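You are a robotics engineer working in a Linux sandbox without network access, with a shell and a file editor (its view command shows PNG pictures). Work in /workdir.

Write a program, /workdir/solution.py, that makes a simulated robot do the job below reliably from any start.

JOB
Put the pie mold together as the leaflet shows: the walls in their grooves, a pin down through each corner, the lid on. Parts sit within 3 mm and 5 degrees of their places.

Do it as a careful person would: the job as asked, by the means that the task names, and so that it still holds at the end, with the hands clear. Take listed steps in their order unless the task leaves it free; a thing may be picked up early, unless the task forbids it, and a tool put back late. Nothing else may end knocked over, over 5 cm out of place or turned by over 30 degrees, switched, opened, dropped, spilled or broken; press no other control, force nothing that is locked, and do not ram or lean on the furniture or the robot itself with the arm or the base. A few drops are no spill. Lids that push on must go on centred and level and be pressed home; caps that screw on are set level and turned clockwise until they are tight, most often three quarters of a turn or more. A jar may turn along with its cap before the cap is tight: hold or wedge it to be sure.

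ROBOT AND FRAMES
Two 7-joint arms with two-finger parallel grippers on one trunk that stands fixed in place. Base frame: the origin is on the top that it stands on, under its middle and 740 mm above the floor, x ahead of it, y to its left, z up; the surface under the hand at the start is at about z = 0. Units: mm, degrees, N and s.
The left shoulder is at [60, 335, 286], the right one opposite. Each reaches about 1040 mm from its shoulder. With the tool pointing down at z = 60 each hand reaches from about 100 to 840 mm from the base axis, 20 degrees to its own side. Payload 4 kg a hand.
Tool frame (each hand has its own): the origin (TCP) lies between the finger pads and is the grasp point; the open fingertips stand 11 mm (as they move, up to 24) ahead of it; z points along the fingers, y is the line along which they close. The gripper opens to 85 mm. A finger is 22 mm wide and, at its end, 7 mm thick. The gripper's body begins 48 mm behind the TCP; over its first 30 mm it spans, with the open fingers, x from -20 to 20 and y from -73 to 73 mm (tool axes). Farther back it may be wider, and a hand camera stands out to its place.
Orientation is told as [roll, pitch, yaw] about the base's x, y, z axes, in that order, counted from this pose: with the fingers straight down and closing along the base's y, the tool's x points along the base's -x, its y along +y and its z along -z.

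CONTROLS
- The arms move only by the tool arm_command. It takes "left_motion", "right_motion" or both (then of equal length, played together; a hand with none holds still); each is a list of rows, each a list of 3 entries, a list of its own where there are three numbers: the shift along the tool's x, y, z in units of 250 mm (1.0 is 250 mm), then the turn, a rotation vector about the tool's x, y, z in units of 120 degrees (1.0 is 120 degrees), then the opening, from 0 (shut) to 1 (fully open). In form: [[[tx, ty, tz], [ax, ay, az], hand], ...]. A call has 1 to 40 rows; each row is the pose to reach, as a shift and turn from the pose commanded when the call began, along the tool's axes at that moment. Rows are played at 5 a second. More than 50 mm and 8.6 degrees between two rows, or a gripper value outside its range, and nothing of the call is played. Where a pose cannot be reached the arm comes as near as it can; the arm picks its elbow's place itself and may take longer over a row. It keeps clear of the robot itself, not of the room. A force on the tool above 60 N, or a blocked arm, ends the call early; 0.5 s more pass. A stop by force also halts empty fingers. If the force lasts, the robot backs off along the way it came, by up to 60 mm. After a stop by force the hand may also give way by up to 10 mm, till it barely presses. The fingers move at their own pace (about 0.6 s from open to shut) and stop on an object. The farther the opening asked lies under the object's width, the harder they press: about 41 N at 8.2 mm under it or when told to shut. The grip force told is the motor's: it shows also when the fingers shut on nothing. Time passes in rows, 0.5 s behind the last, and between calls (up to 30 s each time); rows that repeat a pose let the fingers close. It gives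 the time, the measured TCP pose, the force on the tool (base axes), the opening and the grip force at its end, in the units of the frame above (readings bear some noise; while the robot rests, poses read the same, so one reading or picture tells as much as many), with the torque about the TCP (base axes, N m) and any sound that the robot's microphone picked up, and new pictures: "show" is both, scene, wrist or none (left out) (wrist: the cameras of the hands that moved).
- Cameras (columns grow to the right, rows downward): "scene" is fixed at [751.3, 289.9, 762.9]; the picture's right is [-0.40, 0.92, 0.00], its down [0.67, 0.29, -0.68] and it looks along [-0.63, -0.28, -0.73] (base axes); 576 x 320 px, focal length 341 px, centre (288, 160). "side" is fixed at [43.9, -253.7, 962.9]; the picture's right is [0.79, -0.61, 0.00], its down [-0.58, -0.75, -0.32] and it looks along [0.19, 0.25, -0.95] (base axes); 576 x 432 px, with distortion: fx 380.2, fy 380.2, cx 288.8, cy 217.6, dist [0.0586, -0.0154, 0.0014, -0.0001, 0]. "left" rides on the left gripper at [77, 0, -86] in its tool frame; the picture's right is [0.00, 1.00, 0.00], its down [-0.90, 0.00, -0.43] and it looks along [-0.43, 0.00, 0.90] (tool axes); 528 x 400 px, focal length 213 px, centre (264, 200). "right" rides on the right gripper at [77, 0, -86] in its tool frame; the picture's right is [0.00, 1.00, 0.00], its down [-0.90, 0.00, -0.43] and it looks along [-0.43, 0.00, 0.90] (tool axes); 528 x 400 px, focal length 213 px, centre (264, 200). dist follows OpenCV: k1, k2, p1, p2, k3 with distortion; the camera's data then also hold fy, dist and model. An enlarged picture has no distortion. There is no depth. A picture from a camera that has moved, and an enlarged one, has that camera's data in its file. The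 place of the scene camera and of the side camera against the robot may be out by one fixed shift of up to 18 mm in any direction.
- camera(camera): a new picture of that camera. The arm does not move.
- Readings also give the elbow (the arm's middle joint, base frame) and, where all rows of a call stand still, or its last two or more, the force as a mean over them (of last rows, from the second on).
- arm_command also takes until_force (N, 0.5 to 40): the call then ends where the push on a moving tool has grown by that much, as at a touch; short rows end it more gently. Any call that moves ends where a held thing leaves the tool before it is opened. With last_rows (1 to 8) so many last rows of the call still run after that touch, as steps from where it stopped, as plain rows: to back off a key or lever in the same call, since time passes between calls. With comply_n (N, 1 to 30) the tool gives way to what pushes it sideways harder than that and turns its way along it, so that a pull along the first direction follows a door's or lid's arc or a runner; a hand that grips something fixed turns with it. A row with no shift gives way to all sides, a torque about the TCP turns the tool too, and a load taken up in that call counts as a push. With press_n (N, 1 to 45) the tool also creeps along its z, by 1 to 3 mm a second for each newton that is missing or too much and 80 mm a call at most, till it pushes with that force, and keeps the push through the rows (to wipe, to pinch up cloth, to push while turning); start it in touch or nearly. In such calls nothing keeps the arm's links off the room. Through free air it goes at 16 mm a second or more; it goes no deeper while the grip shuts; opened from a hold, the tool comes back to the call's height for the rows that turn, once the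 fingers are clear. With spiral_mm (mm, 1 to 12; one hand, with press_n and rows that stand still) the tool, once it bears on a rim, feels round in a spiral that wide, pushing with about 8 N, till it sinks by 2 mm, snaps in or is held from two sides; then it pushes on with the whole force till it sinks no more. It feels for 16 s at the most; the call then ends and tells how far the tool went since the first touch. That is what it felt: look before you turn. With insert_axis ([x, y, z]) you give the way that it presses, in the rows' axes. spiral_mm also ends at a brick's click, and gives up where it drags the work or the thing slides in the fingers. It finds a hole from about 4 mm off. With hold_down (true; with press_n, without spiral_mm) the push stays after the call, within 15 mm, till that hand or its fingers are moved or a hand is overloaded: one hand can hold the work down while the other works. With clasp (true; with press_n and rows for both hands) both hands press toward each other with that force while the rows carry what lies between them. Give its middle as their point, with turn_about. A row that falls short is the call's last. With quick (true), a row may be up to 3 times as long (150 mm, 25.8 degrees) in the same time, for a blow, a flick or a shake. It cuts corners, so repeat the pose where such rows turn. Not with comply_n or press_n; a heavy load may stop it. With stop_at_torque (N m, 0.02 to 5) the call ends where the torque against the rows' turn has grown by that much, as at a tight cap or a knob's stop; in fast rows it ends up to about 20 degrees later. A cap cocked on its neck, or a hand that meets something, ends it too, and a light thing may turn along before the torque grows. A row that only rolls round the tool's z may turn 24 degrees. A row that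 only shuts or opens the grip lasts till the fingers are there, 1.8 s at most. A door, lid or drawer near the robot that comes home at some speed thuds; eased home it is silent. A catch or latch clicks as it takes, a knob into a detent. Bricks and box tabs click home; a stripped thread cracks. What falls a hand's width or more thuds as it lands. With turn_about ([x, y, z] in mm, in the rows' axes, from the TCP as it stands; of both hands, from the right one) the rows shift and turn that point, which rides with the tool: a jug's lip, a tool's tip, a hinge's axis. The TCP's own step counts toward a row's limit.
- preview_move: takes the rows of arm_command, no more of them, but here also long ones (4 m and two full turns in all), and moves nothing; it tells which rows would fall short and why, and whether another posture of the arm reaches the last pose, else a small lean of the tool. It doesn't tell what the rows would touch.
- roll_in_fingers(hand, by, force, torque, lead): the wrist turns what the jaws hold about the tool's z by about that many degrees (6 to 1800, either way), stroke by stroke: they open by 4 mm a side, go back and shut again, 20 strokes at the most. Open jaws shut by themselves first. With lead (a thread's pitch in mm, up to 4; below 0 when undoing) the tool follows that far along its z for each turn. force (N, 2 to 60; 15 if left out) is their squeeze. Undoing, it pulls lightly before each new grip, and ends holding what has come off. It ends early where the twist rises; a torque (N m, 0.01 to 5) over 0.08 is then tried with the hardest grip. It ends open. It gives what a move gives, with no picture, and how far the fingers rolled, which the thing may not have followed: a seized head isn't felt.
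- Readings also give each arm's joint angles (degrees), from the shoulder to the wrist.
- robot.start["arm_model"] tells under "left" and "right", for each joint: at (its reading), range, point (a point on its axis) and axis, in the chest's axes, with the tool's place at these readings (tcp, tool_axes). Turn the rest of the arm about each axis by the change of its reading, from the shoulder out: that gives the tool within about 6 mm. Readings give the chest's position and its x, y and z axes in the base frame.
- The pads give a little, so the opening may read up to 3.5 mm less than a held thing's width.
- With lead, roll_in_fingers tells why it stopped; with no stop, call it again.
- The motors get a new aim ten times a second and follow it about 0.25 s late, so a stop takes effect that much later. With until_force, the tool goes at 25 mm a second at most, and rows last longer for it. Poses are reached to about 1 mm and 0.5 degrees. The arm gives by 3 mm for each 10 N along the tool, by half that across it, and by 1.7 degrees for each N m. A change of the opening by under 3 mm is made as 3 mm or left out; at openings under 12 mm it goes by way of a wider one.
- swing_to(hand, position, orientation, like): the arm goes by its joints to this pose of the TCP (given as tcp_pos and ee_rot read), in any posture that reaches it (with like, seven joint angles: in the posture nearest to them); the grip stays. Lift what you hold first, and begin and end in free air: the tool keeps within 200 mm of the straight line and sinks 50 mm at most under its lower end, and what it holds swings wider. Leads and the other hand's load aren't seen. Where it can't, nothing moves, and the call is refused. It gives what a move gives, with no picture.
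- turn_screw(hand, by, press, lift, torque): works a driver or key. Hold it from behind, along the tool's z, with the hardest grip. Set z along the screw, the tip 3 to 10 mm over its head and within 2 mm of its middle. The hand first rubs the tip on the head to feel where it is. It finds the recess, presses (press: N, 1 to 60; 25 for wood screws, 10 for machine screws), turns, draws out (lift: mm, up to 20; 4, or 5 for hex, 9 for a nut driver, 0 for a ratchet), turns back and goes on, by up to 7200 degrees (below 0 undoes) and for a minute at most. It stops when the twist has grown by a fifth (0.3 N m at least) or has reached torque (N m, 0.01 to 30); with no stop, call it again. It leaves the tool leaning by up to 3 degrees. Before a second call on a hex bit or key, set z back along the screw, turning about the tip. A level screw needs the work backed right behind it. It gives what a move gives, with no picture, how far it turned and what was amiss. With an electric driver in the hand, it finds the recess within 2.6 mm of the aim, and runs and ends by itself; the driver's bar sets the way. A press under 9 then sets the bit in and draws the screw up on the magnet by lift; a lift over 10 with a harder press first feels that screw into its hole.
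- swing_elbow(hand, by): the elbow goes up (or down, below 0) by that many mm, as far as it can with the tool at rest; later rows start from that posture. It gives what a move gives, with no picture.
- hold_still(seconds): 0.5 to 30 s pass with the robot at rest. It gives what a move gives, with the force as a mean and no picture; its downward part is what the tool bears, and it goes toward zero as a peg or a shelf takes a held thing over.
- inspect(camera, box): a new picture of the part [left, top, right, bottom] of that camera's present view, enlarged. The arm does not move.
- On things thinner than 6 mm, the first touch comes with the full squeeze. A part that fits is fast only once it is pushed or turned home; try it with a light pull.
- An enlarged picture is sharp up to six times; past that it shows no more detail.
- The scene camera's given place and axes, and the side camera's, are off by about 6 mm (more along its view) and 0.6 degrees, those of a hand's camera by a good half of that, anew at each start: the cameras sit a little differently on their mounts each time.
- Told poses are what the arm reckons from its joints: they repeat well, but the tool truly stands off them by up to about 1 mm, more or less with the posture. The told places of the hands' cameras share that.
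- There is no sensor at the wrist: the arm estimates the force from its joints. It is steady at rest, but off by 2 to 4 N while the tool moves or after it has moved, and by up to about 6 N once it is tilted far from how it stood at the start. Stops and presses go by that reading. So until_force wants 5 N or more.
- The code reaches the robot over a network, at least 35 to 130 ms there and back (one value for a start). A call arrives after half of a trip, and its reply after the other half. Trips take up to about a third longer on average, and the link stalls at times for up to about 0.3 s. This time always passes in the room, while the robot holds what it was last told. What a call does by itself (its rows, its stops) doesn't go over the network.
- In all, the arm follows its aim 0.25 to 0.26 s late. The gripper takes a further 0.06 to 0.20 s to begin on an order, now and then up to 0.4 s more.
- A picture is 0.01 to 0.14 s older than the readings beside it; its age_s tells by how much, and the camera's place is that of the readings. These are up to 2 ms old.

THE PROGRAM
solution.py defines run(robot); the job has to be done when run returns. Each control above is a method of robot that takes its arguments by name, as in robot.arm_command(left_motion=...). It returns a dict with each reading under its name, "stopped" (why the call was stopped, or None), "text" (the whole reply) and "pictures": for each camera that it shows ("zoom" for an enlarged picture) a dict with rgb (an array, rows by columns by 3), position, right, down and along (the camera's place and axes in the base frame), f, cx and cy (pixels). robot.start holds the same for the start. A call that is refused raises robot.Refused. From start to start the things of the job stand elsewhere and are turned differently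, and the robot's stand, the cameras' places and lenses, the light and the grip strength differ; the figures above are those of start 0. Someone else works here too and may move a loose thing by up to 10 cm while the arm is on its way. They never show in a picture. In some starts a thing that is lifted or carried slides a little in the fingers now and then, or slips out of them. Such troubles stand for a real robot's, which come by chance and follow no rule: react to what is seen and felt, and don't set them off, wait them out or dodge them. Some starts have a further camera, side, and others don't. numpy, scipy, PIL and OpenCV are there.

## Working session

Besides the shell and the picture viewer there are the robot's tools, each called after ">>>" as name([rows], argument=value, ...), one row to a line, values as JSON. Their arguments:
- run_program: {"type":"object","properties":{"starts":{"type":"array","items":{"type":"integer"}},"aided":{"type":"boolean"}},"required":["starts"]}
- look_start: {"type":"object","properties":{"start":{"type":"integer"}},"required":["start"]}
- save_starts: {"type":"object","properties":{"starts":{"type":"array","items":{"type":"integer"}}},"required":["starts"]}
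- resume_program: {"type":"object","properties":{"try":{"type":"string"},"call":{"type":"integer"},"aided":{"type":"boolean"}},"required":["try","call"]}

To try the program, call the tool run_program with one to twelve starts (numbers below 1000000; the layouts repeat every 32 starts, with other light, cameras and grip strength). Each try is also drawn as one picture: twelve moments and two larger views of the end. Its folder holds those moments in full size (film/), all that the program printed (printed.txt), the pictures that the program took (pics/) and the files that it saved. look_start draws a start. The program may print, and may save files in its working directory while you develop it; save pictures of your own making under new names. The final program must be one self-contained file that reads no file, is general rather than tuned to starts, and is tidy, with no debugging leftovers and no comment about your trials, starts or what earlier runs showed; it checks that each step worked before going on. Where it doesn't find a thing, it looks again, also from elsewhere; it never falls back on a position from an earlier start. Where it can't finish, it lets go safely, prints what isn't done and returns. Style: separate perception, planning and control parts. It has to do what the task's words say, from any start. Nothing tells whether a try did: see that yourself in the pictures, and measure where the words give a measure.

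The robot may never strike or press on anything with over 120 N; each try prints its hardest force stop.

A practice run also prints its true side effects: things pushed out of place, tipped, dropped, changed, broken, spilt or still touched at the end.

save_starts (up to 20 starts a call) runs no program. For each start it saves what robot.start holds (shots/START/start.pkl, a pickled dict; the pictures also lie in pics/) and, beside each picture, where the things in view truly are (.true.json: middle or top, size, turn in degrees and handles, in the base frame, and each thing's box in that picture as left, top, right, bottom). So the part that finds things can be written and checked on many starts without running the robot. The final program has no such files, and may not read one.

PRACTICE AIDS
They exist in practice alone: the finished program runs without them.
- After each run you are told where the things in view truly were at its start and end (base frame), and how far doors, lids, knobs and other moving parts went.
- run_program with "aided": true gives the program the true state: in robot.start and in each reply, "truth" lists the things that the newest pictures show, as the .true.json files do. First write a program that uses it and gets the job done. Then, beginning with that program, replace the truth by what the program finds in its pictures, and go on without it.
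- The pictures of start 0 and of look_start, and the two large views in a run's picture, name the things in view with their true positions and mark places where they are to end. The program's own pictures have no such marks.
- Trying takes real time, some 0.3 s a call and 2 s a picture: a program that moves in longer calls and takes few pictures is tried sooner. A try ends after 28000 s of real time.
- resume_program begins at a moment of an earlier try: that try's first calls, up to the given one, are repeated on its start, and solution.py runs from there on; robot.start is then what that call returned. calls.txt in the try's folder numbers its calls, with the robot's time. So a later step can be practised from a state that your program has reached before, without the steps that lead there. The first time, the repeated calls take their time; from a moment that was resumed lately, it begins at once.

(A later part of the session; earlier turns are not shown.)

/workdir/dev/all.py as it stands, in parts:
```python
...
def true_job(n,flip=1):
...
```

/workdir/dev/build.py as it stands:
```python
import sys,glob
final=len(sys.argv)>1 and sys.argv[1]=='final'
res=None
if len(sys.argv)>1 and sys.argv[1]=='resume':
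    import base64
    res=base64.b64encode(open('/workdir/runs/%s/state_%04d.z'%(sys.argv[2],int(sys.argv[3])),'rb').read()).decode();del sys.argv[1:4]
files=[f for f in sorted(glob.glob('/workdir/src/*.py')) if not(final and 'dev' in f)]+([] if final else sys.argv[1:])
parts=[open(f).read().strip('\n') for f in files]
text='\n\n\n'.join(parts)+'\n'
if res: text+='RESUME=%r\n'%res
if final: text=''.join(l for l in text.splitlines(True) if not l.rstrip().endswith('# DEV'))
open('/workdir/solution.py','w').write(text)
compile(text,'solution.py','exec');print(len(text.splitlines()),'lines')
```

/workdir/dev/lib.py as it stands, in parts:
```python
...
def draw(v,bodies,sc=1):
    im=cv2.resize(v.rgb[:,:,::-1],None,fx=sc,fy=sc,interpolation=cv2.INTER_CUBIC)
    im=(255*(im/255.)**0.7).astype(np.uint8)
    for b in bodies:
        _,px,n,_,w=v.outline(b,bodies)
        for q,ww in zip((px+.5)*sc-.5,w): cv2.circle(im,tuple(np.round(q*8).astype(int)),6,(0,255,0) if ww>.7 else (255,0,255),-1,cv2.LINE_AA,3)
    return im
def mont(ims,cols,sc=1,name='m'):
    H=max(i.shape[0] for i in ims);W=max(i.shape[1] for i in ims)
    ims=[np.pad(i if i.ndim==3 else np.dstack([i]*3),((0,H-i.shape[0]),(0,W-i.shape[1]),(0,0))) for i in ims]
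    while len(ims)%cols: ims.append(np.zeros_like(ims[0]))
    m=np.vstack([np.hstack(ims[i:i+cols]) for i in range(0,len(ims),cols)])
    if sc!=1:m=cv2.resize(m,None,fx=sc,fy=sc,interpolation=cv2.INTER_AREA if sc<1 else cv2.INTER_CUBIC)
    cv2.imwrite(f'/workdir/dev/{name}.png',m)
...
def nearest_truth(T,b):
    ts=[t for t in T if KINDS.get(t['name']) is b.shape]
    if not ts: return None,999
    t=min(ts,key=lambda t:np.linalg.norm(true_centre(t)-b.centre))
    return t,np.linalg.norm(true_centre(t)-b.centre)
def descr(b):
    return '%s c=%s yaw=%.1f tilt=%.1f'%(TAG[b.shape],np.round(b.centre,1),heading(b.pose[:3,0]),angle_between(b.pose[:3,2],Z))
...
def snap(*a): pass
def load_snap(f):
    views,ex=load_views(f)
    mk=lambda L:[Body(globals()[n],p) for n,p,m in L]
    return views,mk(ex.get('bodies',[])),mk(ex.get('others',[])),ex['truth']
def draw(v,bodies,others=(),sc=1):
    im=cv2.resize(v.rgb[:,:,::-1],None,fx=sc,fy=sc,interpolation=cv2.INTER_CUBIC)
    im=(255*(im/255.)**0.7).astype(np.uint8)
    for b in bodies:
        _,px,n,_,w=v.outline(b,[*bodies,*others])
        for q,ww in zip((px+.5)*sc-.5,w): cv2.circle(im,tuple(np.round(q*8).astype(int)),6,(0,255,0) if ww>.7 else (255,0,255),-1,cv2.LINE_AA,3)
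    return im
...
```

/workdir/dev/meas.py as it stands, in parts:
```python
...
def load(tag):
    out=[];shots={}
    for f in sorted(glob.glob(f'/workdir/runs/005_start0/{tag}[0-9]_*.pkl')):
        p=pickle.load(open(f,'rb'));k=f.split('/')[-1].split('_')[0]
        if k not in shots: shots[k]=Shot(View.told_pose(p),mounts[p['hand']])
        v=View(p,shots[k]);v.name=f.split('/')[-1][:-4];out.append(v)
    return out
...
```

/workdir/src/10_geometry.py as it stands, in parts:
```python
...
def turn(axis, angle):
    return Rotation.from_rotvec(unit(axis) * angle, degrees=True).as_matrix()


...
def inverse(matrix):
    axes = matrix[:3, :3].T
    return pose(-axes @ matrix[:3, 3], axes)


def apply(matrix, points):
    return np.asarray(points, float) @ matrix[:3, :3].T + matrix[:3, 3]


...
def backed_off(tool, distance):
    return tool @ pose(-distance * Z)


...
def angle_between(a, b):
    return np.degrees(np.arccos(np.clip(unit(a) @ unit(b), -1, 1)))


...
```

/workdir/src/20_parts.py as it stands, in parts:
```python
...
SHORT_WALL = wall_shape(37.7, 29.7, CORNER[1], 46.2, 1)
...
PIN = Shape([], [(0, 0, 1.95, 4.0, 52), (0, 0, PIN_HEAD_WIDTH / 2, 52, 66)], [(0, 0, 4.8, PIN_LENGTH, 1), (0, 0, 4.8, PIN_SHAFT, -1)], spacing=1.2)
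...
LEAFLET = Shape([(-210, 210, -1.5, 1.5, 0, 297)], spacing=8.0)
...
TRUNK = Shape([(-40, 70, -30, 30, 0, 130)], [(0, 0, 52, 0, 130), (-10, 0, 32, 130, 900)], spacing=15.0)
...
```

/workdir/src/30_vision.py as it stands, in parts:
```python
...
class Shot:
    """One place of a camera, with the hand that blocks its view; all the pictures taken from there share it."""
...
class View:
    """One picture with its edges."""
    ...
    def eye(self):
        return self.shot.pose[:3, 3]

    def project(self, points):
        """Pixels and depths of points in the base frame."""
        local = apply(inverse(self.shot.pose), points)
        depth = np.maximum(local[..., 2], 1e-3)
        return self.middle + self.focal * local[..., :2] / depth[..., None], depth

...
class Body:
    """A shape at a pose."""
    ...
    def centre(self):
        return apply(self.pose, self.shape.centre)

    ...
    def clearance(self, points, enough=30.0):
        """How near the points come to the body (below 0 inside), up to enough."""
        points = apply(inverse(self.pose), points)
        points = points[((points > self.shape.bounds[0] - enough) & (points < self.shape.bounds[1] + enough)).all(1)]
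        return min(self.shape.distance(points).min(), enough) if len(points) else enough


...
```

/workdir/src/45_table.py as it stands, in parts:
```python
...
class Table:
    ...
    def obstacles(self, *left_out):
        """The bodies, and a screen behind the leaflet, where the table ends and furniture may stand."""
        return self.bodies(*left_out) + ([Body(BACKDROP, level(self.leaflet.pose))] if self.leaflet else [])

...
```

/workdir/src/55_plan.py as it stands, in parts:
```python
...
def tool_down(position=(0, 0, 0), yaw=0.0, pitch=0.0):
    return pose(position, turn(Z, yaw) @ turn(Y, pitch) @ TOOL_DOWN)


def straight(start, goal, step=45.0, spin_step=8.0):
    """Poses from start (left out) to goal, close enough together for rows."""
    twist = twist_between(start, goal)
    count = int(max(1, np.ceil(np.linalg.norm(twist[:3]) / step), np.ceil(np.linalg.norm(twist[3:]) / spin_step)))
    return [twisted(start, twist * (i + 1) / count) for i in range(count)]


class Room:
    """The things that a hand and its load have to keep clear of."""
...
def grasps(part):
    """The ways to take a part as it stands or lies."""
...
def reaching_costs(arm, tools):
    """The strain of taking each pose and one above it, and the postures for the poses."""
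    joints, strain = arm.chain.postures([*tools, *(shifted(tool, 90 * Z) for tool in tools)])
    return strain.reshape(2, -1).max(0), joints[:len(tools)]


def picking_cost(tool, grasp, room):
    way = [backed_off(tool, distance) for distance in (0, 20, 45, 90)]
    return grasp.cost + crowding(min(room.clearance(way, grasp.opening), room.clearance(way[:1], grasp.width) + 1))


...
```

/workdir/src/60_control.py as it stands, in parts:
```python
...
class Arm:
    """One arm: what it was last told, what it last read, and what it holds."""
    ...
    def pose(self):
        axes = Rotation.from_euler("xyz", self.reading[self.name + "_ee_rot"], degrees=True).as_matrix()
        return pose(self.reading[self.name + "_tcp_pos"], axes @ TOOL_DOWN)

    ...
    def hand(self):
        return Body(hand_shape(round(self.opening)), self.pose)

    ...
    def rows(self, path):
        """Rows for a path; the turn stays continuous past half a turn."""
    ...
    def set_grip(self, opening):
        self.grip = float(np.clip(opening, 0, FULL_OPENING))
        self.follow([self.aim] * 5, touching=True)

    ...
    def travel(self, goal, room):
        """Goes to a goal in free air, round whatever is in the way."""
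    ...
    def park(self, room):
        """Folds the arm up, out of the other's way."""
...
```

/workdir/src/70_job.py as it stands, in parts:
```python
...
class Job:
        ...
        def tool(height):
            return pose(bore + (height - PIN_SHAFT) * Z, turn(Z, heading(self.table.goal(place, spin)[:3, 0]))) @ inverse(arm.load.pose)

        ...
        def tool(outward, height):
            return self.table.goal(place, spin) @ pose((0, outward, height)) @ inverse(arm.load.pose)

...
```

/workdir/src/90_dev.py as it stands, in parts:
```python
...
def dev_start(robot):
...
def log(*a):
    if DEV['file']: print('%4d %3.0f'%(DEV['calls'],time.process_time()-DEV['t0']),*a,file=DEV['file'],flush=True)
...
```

>>> run_program(starts=[4,12,2,3,5,7], aided=true)

```text
start 4: the program ran to its end; ended at 917 s after 662 calls; force stops 0; side effects: none; picture: runs/021_start4/film.png
truly, at the start (base frame, mm): pie mold base middle [267.0, 91.0, 4.0], turned -112.0 degrees; long mold wall middle [265.0, 333.0, 41.0], turned -3.0 degrees; short mold wall middle [127.0, -229.0, 33.0], turned 142.0 degrees; long mold wall middle [268.0, 398.0, 41.0], turned -3.0 degrees; short mold wall middle [347.0, -280.0, 33.0], turned 178.0 degrees; corner pin middle [193.0, 273.0, 42.0], turned -93.0 degrees; corner pin middle [257.0, 270.0, 42.0], turned -93.0 degrees; corner pin middle [211.0, -79.0, 42.0], turned -90.0 degrees; corner pin middle [276.0, -79.0, 42.0], turned -90.0 degrees; pie mold lid middle [357.0, -155.0, 24.0], turned -90.0 degrees; leaflet middle [531.0, -6.0, 133.0], turned -87.0 degrees; mold parts board middle [295.0, -150.0, 17.0], turned -90.0 degrees; mold parts board middle [265.0, 339.0, 17.0], turned -93.0 degrees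; sweet bun middle [857.0, 109.0, 286.0]; sweet bun middle [872.0, -17.0, 284.0]; chocolate cookie middle [844.0, 129.0, 119.0], turned -96.0 degrees
truly, at the end (base frame, mm): pie mold base middle [267.0, 91.0, 4.0], turned -112.0 degrees; long mold wall middle [305.0, 75.0, 37.0], turned 68.0 degrees; short mold wall middle [236.0, 16.0, 37.0], turned -22.0 degrees; long mold wall middle [230.0, 107.0, 37.0], turned -112.0 degrees; short mold wall middle [298.0, 166.0, 37.0], turned 157.0 degrees; corner pin middle [341.0, 152.0, 54.0], turned -115.0 degrees; corner pin middle [259.0, 186.0, 54.0], turned -115.0 degrees; corner pin middle [194.0, 29.0, 54.0], turned -84.0 degrees; corner pin middle [275.0, -5.0, 54.0], turned -82.0 degrees; pie mold lid middle [268.0, 91.0, 79.0], turned -112.0 degrees; mold parts board middle [295.0, -150.0, 17.0], turned -90.0 degrees; leaflet middle [531.0, -6.0, 133.0], turned -87.0 degrees; mold parts board middle [265.0, 339.0, 17.0], turned -93.0 degrees
the pie mold is together

start 12: the program ran to its end; ended at 977 s after 678 calls; force stops 0; side effects: none; picture: runs/021_start12/film.png
truly, at the start (base frame, mm): pie mold base middle [248.0, 96.0, 4.0], turned -87.0 degrees; long mold wall middle [295.0, 304.0, 41.0], turned 0.0 degrees; short mold wall middle [245.0, -156.0, 41.0], turned 0.0 degrees; long mold wall middle [340.0, 466.0, 8.0], turned -19.0 degrees; short mold wall middle [130.0, -155.0, 33.0], turned -79.0 degrees; corner pin middle [226.0, 240.0, 42.0], turned -90.0 degrees; corner pin middle [291.0, 241.0, 42.0], turned -90.0 degrees; corner pin middle [211.0, -79.0, 42.0], turned -90.0 degrees; corner pin middle [276.0, -79.0, 42.0], turned -90.0 degrees; pie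 mold lid middle [357.0, -155.0, 24.0], turned -90.0 degrees; leaflet middle [528.0, 80.0, 133.0], turned -89.0 degrees; mold parts board middle [295.0, -150.0, 17.0], turned -90.0 degrees; mold parts board middle [295.0, 310.0, 17.0], turned -90.0 degrees; sweet bun middle [872.0, -17.0, 284.0]; chip cookie middle [857.0, -50.0, 119.0], turned -83.0 degrees; sweet bun middle [857.0, 109.0, 286.0]
truly, at the end (base frame, mm): pie mold base middle [248.0, 96.0, 4.0], turned -87.0 degrees; long mold wall middle [207.0, 94.0, 37.0], turned -87.0 degrees; short mold wall middle [252.0, 15.0, 37.0], turned 3.0 degrees; long mold wall middle [289.0, 98.0, 37.0], turned 93.0 degrees; short mold wall middle [244.0, 177.0, 37.0], turned -177.0 degrees; corner pin middle [199.0, 180.0, 54.0], turned -87.0 degrees; corner pin middle [296.0, 14.0, 54.0], turned -58.0 degrees; corner pin middle [207.0, 9.0, 54.0], turned -87.0 degrees; corner pin middle [289.0, 184.0, 54.0], turned -87.0 degrees; pie mold lid middle [249.0, 97.0, 79.0], turned -87.0 degrees; mold parts board middle [295.0, -150.0, 17.0], turned -90.0 degrees; leaflet middle [528.0, 80.0, 133.0], turned -89.0 degrees; mold parts board middle [295.0, 310.0, 17.0], turned -90.0 degrees
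the pie mold is together

start 2: the program ran to its end; ended at 948 s after 675 calls; force stops 0; side effects: none; picture: runs/021_start2/film.png
truly, at the start (base frame, mm): pie mold base middle [269.0, 94.0, 4.0], turned -105.0 degrees; long mold wall middle [295.0, 304.0, 41.0], turned 0.0 degrees; short mold wall middle [252.0, -292.0, 7.0], turned 14.0 degrees; long mold wall middle [325.0, 440.0, 38.0], turned 119.0 degrees; short mold wall middle [80.0, -183.0, 33.0], turned -16.0 degrees; corner pin middle [226.0, 240.0, 42.0], turned -90.0 degrees; corner pin middle [291.0, 241.0, 42.0], turned -90.0 degrees; corner pin middle [211.0, -79.0, 42.0], turned -90.0 degrees; corner pin middle [276.0, -79.0, 42.0], turned -90.0 degrees; pie mold lid middle [357.0, -155.0, 24.0], turned -90.0 degrees; leaflet middle [537.0, -28.0, 133.0], turned -92.0 degrees; mold parts board middle [295.0, -150.0, 17.0], turned -90.0 degrees; mold parts board middle [295.0, 310.0, 17.0], turned -90.0 degrees; chip cookie middle [857.0, -50.0, 119.0], turned -83.0 degrees; sweet bun middle [872.0, -17.0, 284.0]; sweet bun middle [857.0, 109.0, 286.0]
truly, at the end (base frame, mm): pie mold base middle [269.0, 94.0, 4.0], turned -105.0 degrees; long mold wall middle [229.0, 104.0, 37.0], turned -105.0 degrees; short mold wall middle [290.0, 172.0, 37.0], turned 164.0 degrees; long mold wall middle [308.0, 83.0, 37.0], turned 75.0 degrees; short mold wall middle [247.0, 15.0, 37.0], turned -15.0 degrees; corner pin middle [249.0, 187.0, 54.0], turned -88.0 degrees; corner pin middle [335.0, 164.0, 54.0], turned -106.0 degrees; corner pin middle [203.0, 23.0, 54.0], turned -76.0 degrees; corner pin middle [290.0, 0.0, 54.0], turned -74.0 degrees; pie mold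 lid middle [269.0, 92.0, 79.0], turned -106.0 degrees; mold parts board middle [295.0, -150.0, 17.0], turned -90.0 degrees; leaflet middle [537.0, -28.0, 133.0], turned -92.0 degrees; mold parts board middle [295.0, 310.0, 17.0], turned -90.0 degrees
the pie mold is together

start 3: the program ran to its end; ended at 1381 s after 996 calls; force stops 0; side effects: none; picture: runs/021_start3/film.png
truly, at the start (base frame, mm): pie mold base middle [265.0, 80.0, 4.0], turned -90.0 degrees; long mold wall middle [388.0, 247.0, 41.0], turned 91.0 degrees; short mold wall middle [79.0, -156.0, 33.0], turned -46.0 degrees; long mold wall middle [290.0, 444.0, 33.0], turned 176.0 degrees; short mold wall middle [173.0, -280.0, 33.0], turned -12.0 degrees; corner pin middle [226.0, 240.0, 42.0], turned -90.0 degrees; corner pin middle [291.0, 241.0, 42.0], turned -90.0 degrees; corner pin middle [211.0, -79.0, 42.0], turned -90.0 degrees; corner pin middle [276.0, -79.0, 42.0], turned -90.0 degrees; pie mold lid middle [335.0, -14.0, 22.0], turned -176.0 degrees; leaflet middle [545.0, 112.0, 133.0], turned -89.0 degrees; mold parts board middle [295.0, 310.0, 17.0], turned -90.0 degrees; mold parts board middle [295.0, -150.0, 17.0], turned -90.0 degrees
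truly, at the end (base frame, mm): pie mold base middle [265.0, 80.0, 4.0], turned -90.0 degrees; long mold wall middle [306.0, 80.0, 37.0], turned 90.0 degrees; short mold wall middle [265.0, -1.0, 37.0], turned 0.0 degrees; long mold wall middle [225.0, 80.0, 37.0], turned -90.0 degrees; short mold wall middle [266.0, 161.0, 37.0], turned -180.0 degrees; corner pin middle [310.0, -4.0, 54.0], turned -150.0 degrees; corner pin middle [221.0, 165.0, 54.0], turned -120.0 degrees; corner pin middle [221.0, -6.0, 54.0], turned -89.0 degrees; corner pin middle [310.0, 166.0, 54.0], turned -59.0 degrees; pie mold lid middle [265.0, 80.0, 79.0], turned 90.0 degrees; mold parts board middle [295.0, -150.0, 17.0], turned -90.0 degrees; leaflet middle [545.0, 112.0, 133.0], turned -89.0 degrees; mold parts board middle [295.0, 310.0, 17.0], turned -90.0 degrees
setback: there is no room to put a lid down
setback: there is no room to put a lid down
setback: the left arm was stopped: stopped in row 12 (left hand): the held thing left the tool; the commanded pose is now the measured one
setback: the left arm was stopped: stopped in row 1 (left hand): the held thing left the tool; the commanded pose is now the measured one
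the pie mold is together

start 5: the program ran to its end; ended at 1253 s after 910 calls; force stops 0; side effects: none; picture: runs/021_start5/film.png
truly, at the start (base frame, mm): pie mold base middle [205.0, 121.0, 4.0], turned -101.0 degrees; long mold wall middle [292.0, 222.0, 33.0], turned -6.0 degrees; short mold wall middle [72.0, -162.0, 33.0], turned -156.0 degrees; long mold wall middle [235.0, 511.0, 12.0], turned -24.0 degrees; short mold wall middle [272.0, -237.0, 33.0], turned 6.0 degrees; corner pin middle [176.0, 290.0, 42.0], turned -90.0 degrees; corner pin middle [241.0, 291.0, 42.0], turned -90.0 degrees; corner pin middle [161.0, -29.0, 42.0], turned -90.0 degrees; corner pin middle [226.0, -29.0, 42.0], turned -90.0 degrees; pie mold lid middle [307.0, -105.0, 24.0], turned -90.0 degrees; leaflet middle [495.0, 130.0, 133.0], turned -90.0 degrees; mold parts board middle [245.0, -100.0, 17.0], turned -90.0 degrees; mold parts board middle [245.0, 360.0, 17.0], turned -90.0 degrees; sweet bun middle [807.0, 159.0, 286.0]; chip cookie middle [807.0, 0.0, 119.0], turned -83.0 degrees; chocolate cookie middle [794.0, 179.0, 119.0], turned -96.0 degrees
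truly, at the end (base frame, mm): pie mold base middle [205.0, 121.0, 4.0], turned -101.0 degrees; long mold wall middle [245.0, 113.0, 37.0], turned 78.0 degrees; short mold wall middle [220.0, 200.0, 37.0], turned 169.0 degrees; long mold wall middle [165.0, 129.0, 37.0], turned -101.0 degrees; short mold wall middle [189.0, 41.0, 37.0], turned -12.0 degrees; corner pin middle [178.0, 213.0, 54.0], turned -161.0 degrees; corner pin middle [265.0, 196.0, 54.0], turned 78.0 degrees; corner pin middle [144.0, 47.0, 54.0], turned -101.0 degrees; corner pin middle [231.0, 29.0, 54.0], turned -71.0 degrees; pie mold lid middle [206.0, 121.0, 79.0], turned -101.0 degrees; mold parts board middle [245.0, -100.0, 17.0], turned -90.0 degrees; leaflet middle [495.0, 130.0, 133.0], turned -90.0 degrees; mold parts board middle [245.0, 360.0, 17.0], turned -90.0 degrees
setback: the left arm was stopped: stopped in row 4 (left hand): the held thing left the tool; the commanded pose is now the measured one
setback: the right arm was stopped: stopped in row 5 (right hand): the held thing left the tool; the commanded pose is now the measured one
the pie mold is together

start 7: the program ran to its end; ended at 1104 s after 749 calls; force stops 0; side effects: none; picture: runs/021_start7/film.png
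truly, at the start (base frame, mm): pie mold base middle [236.0, 80.0, 4.0], turned -106.0 degrees; long mold wall middle [330.0, 184.0, 33.0], turned 4.0 degrees; short mold wall middle [180.0, -251.0, 33.0], turned -51.0 degrees; long mold wall middle [258.0, 468.0, 10.0], turned -170.0 degrees; short mold wall middle [270.0, -281.0, 37.0], turned 109.0 degrees; corner pin middle [226.0, 240.0, 42.0], turned -90.0 degrees; corner pin middle [291.0, 241.0, 42.0], turned -90.0 degrees; corner pin middle [211.0, -79.0, 42.0], turned -90.0 degrees; corner pin middle [276.0, -79.0, 42.0], turned -90.0 degrees; pie mold lid middle [371.0, -182.0, 24.0], turned 109.0 degrees; leaflet middle [545.0, 80.0, 133.0], turned -90.0 degrees; mold parts board middle [295.0, -150.0, 17.0], turned -90.0 degrees; mold parts board middle [295.0, 310.0, 17.0], turned -90.0 degrees; sweet bun middle [857.0, 109.0, 286.0]; chocolate cookie middle [844.0, 129.0, 119.0], turned -96.0 degrees; cherry cookie middle [850.0, 39.0, 119.0], turned -78.0 degrees
truly, at the end (base frame, mm): pie mold base middle [236.0, 80.0, 4.0], turned -106.0 degrees; long mold wall middle [275.0, 69.0, 37.0], turned 74.0 degrees; short mold wall middle [213.0, 2.0, 37.0], turned -16.0 degrees; long mold wall middle [196.0, 91.0, 37.0], turned -106.0 degrees; short mold wall middle [257.0, 159.0, 37.0], turned 164.0 degrees; corner pin middle [216.0, 174.0, 54.0], turned -105.0 degrees; corner pin middle [169.0, 11.0, 54.0], turned -106.0 degrees; corner pin middle [255.0, -13.0, 54.0], turned -135.0 degrees; corner pin middle [301.0, 150.0, 54.0], turned -75.0 degrees; pie mold lid middle [235.0, 82.0, 79.0], turned -106.0 degrees; mold parts board middle [295.0, -150.0, 17.0], turned -90.0 degrees; leaflet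 middle [545.0, 80.0, 133.0], turned -90.0 degrees; mold parts board middle [295.0, 310.0, 17.0], turned -90.0 degrees
setback: a corner pin has moved
the pie mold is together
```

```bash
cd /workdir; for s in 4 12 2 3 5 7; do echo "== $s"; grep -E "thread|point|bore|slid \[-?[0-9 ]" runs/021_start$s/log.txt | grep -v snap | sed -E 's/ +/ /g; s/\[ /[/g' | awk '/point/{printf "\npt %s %s %s/%s",$4,$5,$6,$8} /bore/{printf " b%s,%s %s",$4,$5,$7} /thread/{printf " %s%s,%s,%s",($5=="True"?"STOP":""),$6,$7,$8} /slid/{printf " SLID"}'; echo; done
```

```text
== 4

pt -1.2 -0.1 0.39/0.21 b[0.4,-0.5 ] [0.1,-0.2,39.5] [-0.7,-0.,17.6]
pt -0.5 0.3 0.59/0.39 b[-0.3,-0.1 ] [-0.5,-0.2,39.8] [-0.3,-0.2,18.5]
pt -2.0 -0.2 0.57/0.35 b[-0.3,0.7 ] [0.1,-0.1,39.9] [0.4,-0.4,17.8]
pt -2.1 -0.0 0.44/0.27 b[-0.,0. 0.66 [0.1,-0.2,40.1] [0.5,-0.5,18.3]
== 12

pt -1.1 0.7 0.42/0.40 b[0.2,0.2 ] [-0.,-0.3,40.4] [-0.1,0.,18.5]
pt -0.8 0.2 0.72/0.42 b[-0.4,-0.4 ] [-0.2,0.4,39.8] [-0.2,0.7,17.8]
pt -0.3 0.1 0.42/0.26 b[0.2,-0.2 ] [0.3,0.8,39.8] [0.3,0.7,18.1]
pt -1.3 0.2 0.57/0.30 b[0.,0. 0.68 [0.3,0.5,39.8] [0.2,0.4,18.1]
== 2

pt -3.5 -0.1 0.55/0.31 b[0.3,-0.3 ] [-0.1,-0.3,40. [-0.7,-0.1,17.5]
pt -2.8 -0.1 0.69/0.50 b[-0.3,0.5 ] [0.2,-0.2,40.3] [0.7,0.,17.6]
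pt -1.3 -0.2 0.68/0.46 b[-0.7,-0.3 ] [0.6,-0.5,40. [0.5,-0.6,17.6]
pt -1.4 0.1 0.58/0.27 b[0.5,0.1 ] [0.3,-0.3,40.4] [-0.,-0.6,17.5]
== 3

pt -2.6 -0.4 0.39/0.31 b[0.5,0.4 ] [0.3,0.1,40.1] [0.1,0.,18.2]
pt -1.7 0.1 0.49/0.29 b[-0.1,-0. ] [-0.,-0.4,39.2] [0.3,-0.2,17.9]
pt -1.7 -0.1 0.68/0.33 b[-0.4,0.2 ] [-0.3,0.1,39.6] [-0.1,0.2,17.1]
pt -0.3 -0.0 0.69/0.43 b[0.4,-0.2 ] [0.2,0.3,39.8] [-0.,-0.1,17.6]
== 5

pt -1.0 0.1 0.53/0.30 b[0.5,-0.4 ] [0.1,0.1,40.2] [-0.,0.6,17.6]
pt -0.0 -0.1 0.74/0.50 b[-0.4,-0.1 ] [0.3,-0.2,39.9] [0.2,0.,18.2]
pt -1.6 -0.2 0.32/0.26 b[0.6,0.3 ] [0.2,0.1,40.5] [0.,-0.1,17.9]
pt -1.6 -0.2 0.58/0.38 b[-0.3,0.3 ] [0.2,0.3,40.1] [0.1,-0.2,17.6]
== 7

pt -1.3 -0.3 0.64/0.30 b[-0.,0. 0.71 [1.,-0.3,40.1] [0.5,0.2,17.9]
pt -3.4 -0.1 0.68/0.51 b[-0.4,0.6 ] [-0.5,0.6,40.1] [-0.5,0.6,17.6]
pt -1.7 0.1 0.53/0.43 b[0.5,-0.8 ] [-0.4,0.3,39.9] [-0.3,0.1,17.6]
pt -1.1 -0.1 0.75/0.49 b[-1.,-0.4 ] [-0.1,0.1,40.4] [0.,-0.2,17.8]
```

```bash
cd /workdir && for s in 3 5 7; do echo "== $s"; W=140 dev/L $s | grep -B4 -A0 SETBACK | grep -v "^--"; done
```

```text
== 3
70 hover lid 0.67 [334.5 -14.9 20.4] yaw=4.9 lean=4.7 <[-0.5 -0.9 -1.6] 1 t5>
70 final lid 0.68 [334.6 -15.2 21.1] yaw=4.9 lean=4.7 <[-0.4 -1.2 -0.9] 1 t5>
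73 feel False [-0.4 0.2 -0.] [-0.5 0.8 -0.7]
75 grip left 23.5 [0. 1.4 0.4]
76 SETBACK there is no room to put a lid down
144 find ['pin 0.80 [211. -78.7 42.2] yaw=0.4 lean=1.8 <[0. 0.3 0.2] 0 t2>', 'pin 0.77 [275.6 -78.8 42.1] yaw=0.1 lean=1.8 <[-0.4 0.2 0.1] 0
144 find ['long 0.57 [289.1 443. 31.2] yaw=-3.4 lean=0.7 <[-0.9 -1. -1.8] 1 t0>', 'long 0.39 [387.2 247.3 40.] yaw=-88.8 lean=1.0 <[-0.8 0.3
144 find ['short 0.58 [78.3 -154.8 34.7] yaw=134.0 lean=1.2 <[-0.7 1.2 1.7] -0 t0>', 'short 0.53 [172.1 -279. 34.7] yaw=168.1 lean=0.9 <[-0.
144 mounts [79.76 -2.07 -86.86] [79.04 4.89 -88.91]
144 SETBACK there is no room to put a lid down
== 5
== 7
395 misfit short 0.62 [258.9 157.6 36.9] yaw=-15.6 lean=0.1 <[0.9 -0.4 -0.1] 0 t0> [0.4 -0.4 0.6]
395 fit pin 0.70 [275.9 -78.1 42.3] yaw=0.0 lean=1.3 <[-0.1 0.9 0.3] 0 t2> left 4.3
403 refresh pin 0.62 [281.2 -77.7 34.] yaw=0.0 lean=1.7 <[5.2 1.3 -8.] 0 t2>
407 hover pin 0.78 [274.8 -78.6 36.] yaw=0.2 lean=2.8 <[-1.2 0.4 -6.] 0 t2>
407 SETBACK a corner pin has moved
```

```bash
cd /workdir && grep -A1 -h "grip .* 13\." runs/021_start{4,12,2,7}/log.txt | grep -c load; for s in 4 12 2 7; do dev/L $s | grep -A1 "grip .* 13\." | grep load | sed -E 's/.*<//' ; done; cat > /tmp/a.py <<'EOF'
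exec(open('/workdir/dev/lib.py').read())
ims=[]
for s in (4,12,2,7):
    f=sorted(glob.glob('/workdir/runs/021_start%d/*_point.pkl'%s))[1]
    views,bodies,others,T=load_snap(f);tool=views[0].shot.hand[0].pose
    b=Body(PIN,tool@inverse(grasps(Body(PIN,np.eye(4)))[0].tool))
    v=views[0];c=v.project(apply(b.pose,[0,0,57]))[0].astype(int);print(c,v.focal)
    for bb in ([],[b]):
        im=draw(v,bb,sc=3)
        ims.append(im[max(3*(c[1]-75),0):3*(c[1]+65),3*(c[0]-60):3*(c[0]+60)])
mont(ims,4)
EOF
python /tmp/a.py
```

```text
16
[0.3 -0.6 -0.2] 0 t3> [-0.3 0.2 0.3 -0.1 0. -0.]
[0.8 -0.9 -0.1] 0 t2> [0.8 -0.3 -0.1 0.1 0.1 -0.]
[0.7 0.3 0.] 0 t4> [1. 0.2 0.5 -0.2 -0.1 0.]
[-0.3 0.1 0.] 0 t2> [-0. -0.1 0.2 -0.1 0.2 0.]
[-0.9 0.1 -0.1] 0 t2> [0.4 0.3 0.7 -0.1 -0.2 -0.]
[0.7 1.8 -0.] 0 t2> [1.6 -0.1 0.2 0.2 0.3 -0.]
[-1.3 1.5 -0.] 0 t2> [1.6 0.1 0.7 0.1 0.1 0.]
[-0.9 1.4 -0.1] 0 t3> [-0.2 -0.3 -0.6 0.2 -0.1 -0.]
[0.3 0.3 -0.1] 0 t4> [-0. -0.1 0.6 -0.3 -0.3 0.]
[-0. 0.2 -0.1] 0 t3> [-0.2 0.1 -0. -0.2 -0.2 0.]
[0.5 0.4 -0.2] 0 t3> [0.1 0. -0.4 -0.2 -0.3 0.]
[0.2 0.1 -0.2] 0 t2> [0.2 -0.1 0.2 0.1 -0.1 -0.]
[0. 0.1 -0.1] 0 t3> [-0. 0.2 0.2 -0.1 -0. 0.]
[-0.6 -0.1 -0.] 0 t3> [0.8 -0. -0.3 -0.1 -0.3 0.]
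[-0.9 0.3 -0.2] 0 t3> [0.6 -0.2 -0.1 0.1 0. -0.]
[0. 0.2 -0.1] 0 t2> [-0.1 0.2 1. 0. -0. -0.]
[266 241] 827.2
[264 244] 781.9
[263 234] 745.0
[264 238] 765.3
```

View /workdir/dev/m.png

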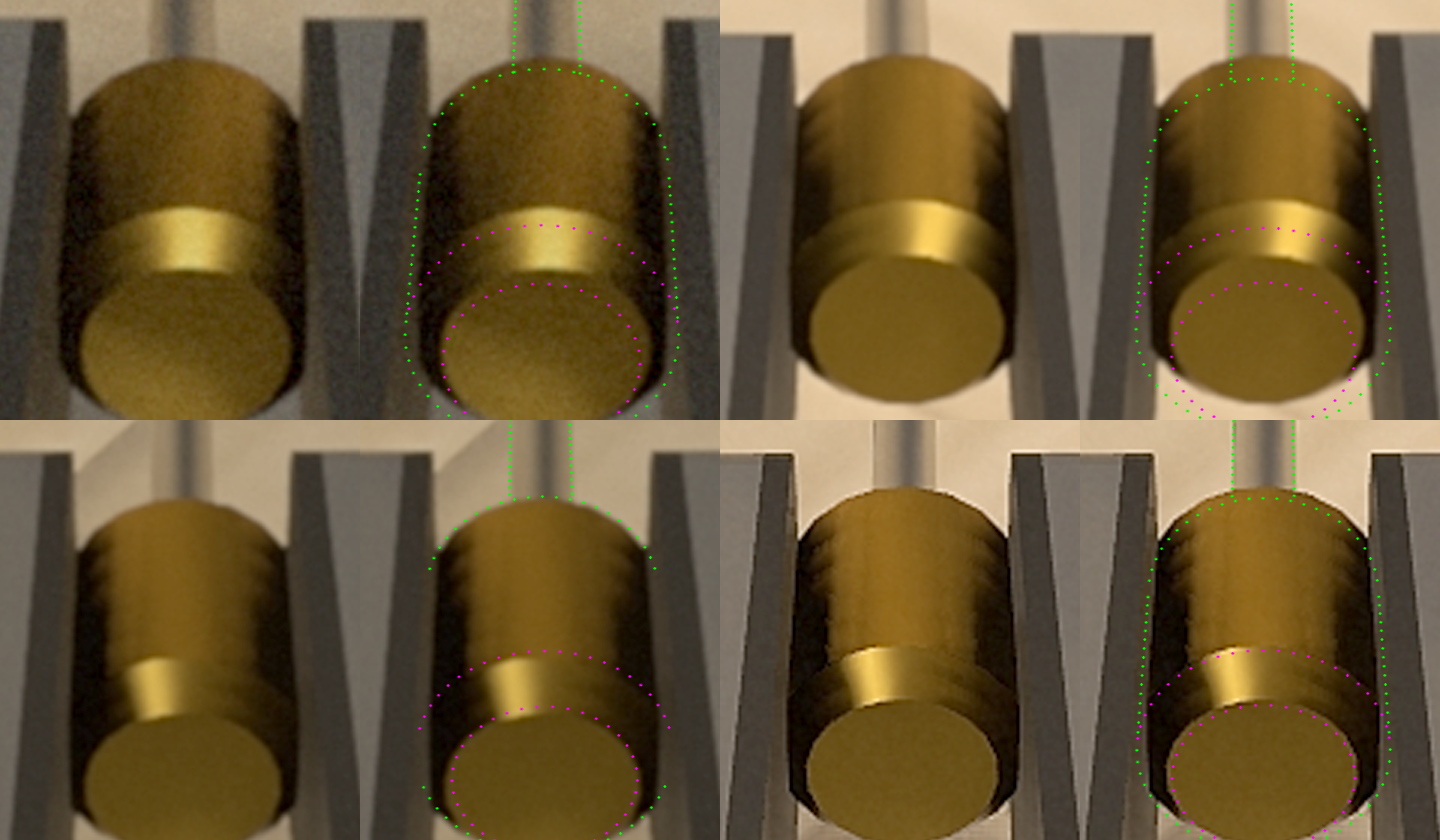

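```bash
cd /workdir && cat > /tmp/a.py <<'EOF'
exec(open('/workdir/dev/lib.py').read())
R=[]
for s in (4,12,2,3,5,7):
  for f in sorted(glob.glob('/workdir/runs/021_start%d/*_bore.pkl'%s)):
    d=pickle.load(open(f,'rb'));ex=d['extra'];tool=d['shots'][0]['hand'][0][0]
    b=Body(PIN,ex['bodies'][0][1]);t,_=nearest_truth(ex['truth'],b)
    R.append([*((np.array(t['centre'])-b.centre)@tool[:3,:3]),t['tilt'],b.lean,angle_between(-Z,tool[:3,2])])
R=np.array(R);print(R.T.round(1));print(R.mean(0),R.std(0))
EOF
python /tmp/a.py
```

```text
[[-1.4 -0.7 -1.1 -1.  -1.2 -1.2 -1.7 -2.6 -1.1 -0.8 -1.2 -1.6 -2.4 -1.5 -1.2 -1.   0.  -0.8 -0.9 -1.3 -0.8 -1.1 -1.6 -1.1]
 [-0.4  0.3  0.3  0.  -0.5  0.6 -0.1  0.7  0.   0.1  0.2 -0.4 -0.7 -0.8  0.5 -0.2 -0.  -0.5 -0.9  0.6 -0.3  0.4  0.5  0.1]
 [-0.3  0.  -0.1 -0.3 -0.2  0.1  0.8 -0.3 -0.   0.4  0.3  0.2  0.6 -0.1  0.2  0.1 -0.3 -0.3  0.5  0.2 -0.1  0.5 -0.3 -0.5]
 [ 1.   1.   1.   1.   1.   1.   1.   1.   1.   1.   1.   1.   1.   1.   2.   1.   1.   1.   1.   1.   1.   1.   1.   1. ]
 [ 0.3  0.1  0.2  0.1  0.2  0.1  0.1  0.1  0.2  0.2  0.1  0.3  0.2  0.2  0.2  0.2  0.2  0.1  0.1  0.2  0.2  0.2  0.1  0.3]
 [ 1.1  0.8  1.8  2.2  1.2  1.2  0.5  1.5  3.1  2.4  1.2  1.2  3.1  1.9  2.1  0.3  1.   0.3  2.   2.2  1.3  3.   1.8  0.9]]
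[-1.22 -0.02  0.05  1.04  0.16  1.6 ] [0.52 0.46 0.34 0.2  0.06 0.8 ]
```

```bash
cd /workdir && cat > /tmp/a.py <<'EOF'
exec(open('/workdir/dev/lib.py').read())
R=[]
for s in (4,12,2,3,5,7):
  for f in sorted(glob.glob('/workdir/runs/021_start%d/*_bore.pkl'%s)):
    d=pickle.load(open(f,'rb'));ex=d['extra'];tool=d['shots'][0]['hand'][0][0]
    b=ex['bodies'][1][1][:3,3]
    hs=[np.array(t['centre'])+turn(Z,t['yaw']+180)@[e*44.25,8-SHORT_WALL.centre[1],33] for t in ex['truth'] if t['name']=='short mold wall' for e in(1,-1)]
    h=min(hs,key=lambda h:np.linalg.norm(h-b));R.append((h-b)@tool[:3,:3])
R=np.array(R);print(R.T.round(1));print(R.mean(0),R.std(0))
EOF
python /tmp/a.py
```

```text
[[-1.1 -1.  -0.1 -1.  -0.9 -0.7 -1.1 -1.9 -1.6 -0.5 -1.1 -1.2 -1.  -1.7 -1.  -0.1 -0.8 -0.9  0.2 -1.2 -0.8 -0.9 -1.3 -0.9]
 [ 1.  -0.4 -0.4  0.6 -0.9  0.5 -0.5  0.5 -0.2  0.3 -0.3 -0.1 -0.8 -1.7 -0.6  0.1 -0.4 -0.1 -0.6  0.1  0.1 -0.1 -0.1  0.7]
 [ 0.   0.   0.   0.   0.   0.   0.   0.   0.1  0.   0.   0.   0.1  0.   0.   0.   0.   0.  -0.   0.   0.   0.   0.   0. ]]
[-0.95 -0.14  0.03] [0.47 0.58 0.02]
```

```bash
cd /workdir && cat > /tmp/a.py <<'EOF'
exec(open('/workdir/dev/lib.py').read())
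R={}
for s in (4,12,2,3,5,7):
  for f in sorted(glob.glob('/workdir/runs/021_start%d/*_sight.pkl'%s)+glob.glob('/workdir/runs/021_start%d/*_hover.pkl'%s)):
    d=pickle.load(open(f,'rb'));ex=d['extra'];tool=d['shots'][0]['hand'][0][0]
    for k,(n,p,m) in enumerate(ex['bodies'][:2]):
        b=Body(globals()[n],p);t,e=nearest_truth(ex['truth'],b)
        if e<6: R.setdefault((f[-9:-4],n),[]).append((np.array(t['centre'])-b.centre)@tool[:3,:3])
for k,v in R.items(): print(k,len(v),np.mean(v,0),np.std(v,0))
EOF
python /tmp/a.py
```

```text
('hover', 'LONG_WALL') 12 [-0.92 -0.01 -0.82] [0.55 0.6  0.59]
('sight', 'LONG_WALL') 39 [-0.89 -0.12  0.65] [0.53 0.43 1.53]
('sight', 'BASE') 177 [-0.47 -0.12  0.16] [0.79 0.55 0.96]
('hover', 'SHORT_WALL') 15 [-0.07 -0.06 -0.23] [0.45 0.62 0.55]
('sight', 'SHORT_WALL') 72 [-0.59 -0.11 -0.18] [0.61 0.4  1.05]
('hover', 'PIN') 24 [-0.78 -0.14 -0.01] [0.46 0.58 0.03]
('sight', 'PIN') 48 [-1.25 -0.03 -0.01] [0.55 0.46 0.36]
('hover', 'LID') 8 [ 0.36 -0.16 -1.59] [0.49 0.34 0.39]
('sight', 'LID') 18 [-0.14  0.11 -0.4 ] [0.42 0.34 0.36]
```

```bash
cd /workdir && cat > /tmp/a.py <<'EOF'
exec(open('/workdir/dev/all.py').read().split("if __name__")[0])
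for n in (19,24,31,28):
  job=true_job(n);t=job.table
  for part in [b for b in t.loose if b.shape is SHORT_WALL and (b.tilt>45 or n==28)]:
    room=job.room(part);print(n,descr(part),part.pose[2,1].round(1))
    for g in grasps(part)[::1 if n!=28 else 2]:
        tool=part.pose@g.tool
        near=min(t.obstacles(part),key=lambda o:Room([o]).clearance([tool],g.opening))
        print('  ',tool[:3,2],'pick %.1f'%picking_cost(tool,g,room),np.round([room.clearance([backed_off(tool,d)],g.opening) for d in (0,20,45,90)],1),np.round([reaching_costs(a,[tool])[0][0] for a in job.arms],1),near.centre.round())
EOF
python /tmp/a.py; python - <<'EOF'
import cv2,numpy as np,glob
ims=[]
for n in (19,24,28,31):
    fs=glob.glob(f'/workdir/shots/{n}/pics/*right.png');im=cv2.imread(fs[0]);ims.append(im)
cv2.imwrite('/workdir/dev/m.png',np.vstack([np.hstack(ims[:2]),np.hstack(ims[2:])]))
EOF
```

```text
19 short c=[ 258. -343.    7.] yaw=-156.0 tilt=80.0 -1.0
   [ 0.07 -0.16 -0.98] pick inf [-6.  -4.2 11.7 30. ] [inf 0.2] [ 330. -278.   41.]
   [ 0.07 -0.16 -0.98] pick inf [-6.  -4.2 11.7 30. ] [inf 2.9] [ 330. -278.   41.]
   [ 0.07 -0.16 -0.98] pick inf [-3.1 -1.4 15.2 30. ] [inf 0.2] [ 330. -278.   41.]
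   [ 0.07 -0.16 -0.98] pick inf [-3.1 -1.4 15.2 30. ] [inf 2.9] [ 330. -278.   41.]
24 short c=[ 143. -246.    7.] yaw=51.0 tilt=80.0 -1.0
   [-0.13  0.11 -0.98] pick inf [-8.  -7.2 -3.5  1.4] [inf 0.7] [ 245. -206.   41.]
   [-0.13  0.11 -0.98] pick inf [-8.  -7.2 -3.5  1.4] [inf 0.3] [ 245. -206.   41.]
   [-0.13  0.11 -0.98] pick inf [-8.  -7.2  1.3  2.8] [inf 0.7] [ 245. -206.   41.]
   [-0.13  0.11 -0.98] pick inf [-8.  -7.2  1.3  2.8] [inf 0.3] [ 245. -206.   41.]
31 short c=[ 239. -265.   17.] yaw=19.0 tilt=72.0 -1.0
   [-0.1   0.29 -0.95] pick inf [ 2.8 22.7 30.  30. ] [inf inf] [ 200. -251.   11.]
   [-0.1   0.29 -0.95] pick inf [ 2.8 22.7 30.  30. ] [inf inf] [ 200. -251.   11.]
   [-0.1   0.29 -0.95] pick inf [ 2.8 22.7 30.  30. ] [inf inf] [ 200. -251.   11.]
   [-0.1   0.29 -0.95] pick inf [ 2.8 22.7 30.  30. ] [inf inf] [ 200. -251.   11.]
31 short c=[ 200. -251.   11.] yaw=-173.0 tilt=93.0 1.0
   [ 0.01 -0.05 -1.  ] pick inf [-3.5 -3.4 17.  24.5] [inf 0.3] [ 239. -265.   17.]
   [ 0.01 -0.05 -1.  ] pick inf [-3.5 -3.4 17.  24.5] [inf  3.] [ 239. -265.   17.]
   [ 0.01 -0.05 -1.  ] pick inf [-3.1 -2.  19.8 20.7] [inf 0.3] [ 239. -265.   17.]
   [ 0.01 -0.05 -1.  ] pick inf [-3.1 -2.  19.8 20.7] [inf  3.] [ 239. -265.   17.]
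28 short c=[ 263. -323.   12.] yaw=106.0 tilt=83.0 -1.0
   [-0.12 -0.03 -0.99] pick 0.5 [30. 30. 30. 30.] [inf 0.3] [  60. -330.  170.]
   [-0.12 -0.03 -0.99] pick 0.9 [30. 30. 30. 30.] [4.8 0.3] [  60. -330.  170.]
28 short c=[ 170. -331.   33.] yaw=-37.0 tilt=0.0 0.0
   [ 0.  0. -1.] pick inf [-19.  -20.  -18.3 -20. ] [inf 0.5] [  60. -330.  170.]
   [ 0.  0. -1.] pick inf [-8.5 -3.3 -7.6 -7.6] [inf 0.3] [  60. -330.  170.]
   [ 0.15 -0.11 -0.98] pick inf [-28.  -30.5 -33.7 -34.1] [inf 0.4] [  60. -330.  170.]
   [ 0.15 -0.11 -0.98] pick inf [-28.  -30.5 -33.7 -34.1] [inf 0.3] [  60. -330.  170.]
   [-0.15  0.11 -0.98] pick inf [-18.4 -16.8 -12.3  -9.5] [inf inf] [  60. -330.  170.]
   [-0.15  0.11 -0.98] pick 2.6 [12.5  9.8  9.8 17. ] [inf inf] [  60. -330.  170.]
   [ 0.27 -0.21 -0.94] pick inf [-39.8 -38.2 -35.4 -35.3] [inf 0.4] [  60. -330.  170.]
   [ 0.27 -0.21 -0.94] pick inf [-39.8 -38.2 -35.4 -35.3] [inf 0.4] [  60. -330.  170.]
   [-0.27  0.21 -0.94] pick inf [-7.2 -4.5 -3.6  5.5] [inf inf] [  60. -330.  170.]
   [-0.27  0.21 -0.94] pick 1.5 [27.8 28.1 28.3 30. ] [inf inf] [  60. -330.  170.]
```

```bash
cd /workdir && cat > dev/x_foot.py <<'EOF'
def run(robot):
    dev_start(robot)
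    r,l=Arm(robot,'right'),Arm(robot,'left')
    room=Room([Body(TRUNK,np.eye(4)),Body(LEAFLET,pose((455,80,3),turn(Z,-89)@turn(X,-30)))])
    r.park(room)
    l.set_grip(34)
    foot=r.chain.root;log('root',foot,l.chain.root,r.joints)
    def ok(goal):
        path=straight(l.aim,goal,25)
        t=robot.preview_move(left_motion=l.rows(path[::-1][::int(np.ceil(len(path)/40))][::-1]))['text']
        return 'fall short' not in t,t
    for az in (0,30,70):
        d=turn(Z,az)@X
        for yaw in (180,90):
            try: l.travel(tool_down(foot+200*d+170*Z,az+yaw),room)
            except Setback as e: log(e);continue
            for z in (60,150):
                out=[]
                for dist in range(150,75,-8):
                    good,t=ok(tool_down(foot+dist*d+z*Z,az+yaw))
                    if not good: break
                log('az',az,'yaw',yaw,'z',z,'blocked at',dist,t[:230])
            if yaw==90 and az!=30: snap('foot',[View(robot.camera(camera='scene')['pictures']['scene'],Shot(np.eye(4)))],[],[])
EOF
python dev/build.py dev/x_foot.py
```

```text
2137 lines
```

>>> run_program(starts=[12], aided=true)

```text
start 12: the program ran to its end; ended at 40 s after 90 calls; force stops 0; side effects: none; picture: runs/022_start12/film.png
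truly, at the start (base frame, mm): pie mold base middle [248.0, 96.0, 4.0], turned -87.0 degrees; long mold wall middle [295.0, 304.0, 41.0], turned 0.0 degrees; short mold wall middle [245.0, -156.0, 41.0], turned 0.0 degrees; long mold wall middle [340.0, 466.0, 8.0], turned -19.0 degrees; short mold wall middle [130.0, -155.0, 33.0], turned -79.0 degrees; corner pin middle [226.0, 240.0, 42.0], turned -90.0 degrees; corner pin middle [291.0, 241.0, 42.0], turned -90.0 degrees; corner pin middle [211.0, -79.0, 42.0], turned -90.0 degrees; corner pin middle [276.0, -79.0, 42.0], turned -90.0 degrees; pie mold lid middle [357.0, -155.0, 24.0], turned -90.0 degrees; leaflet middle [528.0, 80.0, 133.0], turned -89.0 degrees; mold parts board middle [295.0, -150.0, 17.0], turned -90.0 degrees; mold parts board middle [295.0, 310.0, 17.0], turned -90.0 degrees; sweet bun middle [872.0, -17.0, 284.0]; chip cookie middle [857.0, -50.0, 119.0], turned -83.0 degrees; sweet bun middle [857.0, 109.0, 286.0]
truly, at the end (base frame, mm): pie mold base middle [248.0, 96.0, 4.0], turned -87.0 degrees; long mold wall middle [295.0, 304.0, 41.0], turned 0.0 degrees; short mold wall middle [245.0, -156.0, 41.0], turned 0.0 degrees; long mold wall middle [340.0, 466.0, 8.0], turned -19.0 degrees; short mold wall middle [130.0, -155.0, 33.0], turned -79.0 degrees; corner pin middle [226.0, 240.0, 42.0], turned -90.0 degrees; corner pin middle [291.0, 241.0, 42.0], turned -90.0 degrees; corner pin middle [211.0, -79.0, 42.0], turned -90.0 degrees; corner pin middle [276.0, -79.0, 42.0], turned -90.0 degrees; pie mold lid middle [357.0, -155.0, 24.0], turned -90.0 degrees; mold parts board middle [295.0, -150.0, 17.0], turned -90.0 degrees
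```

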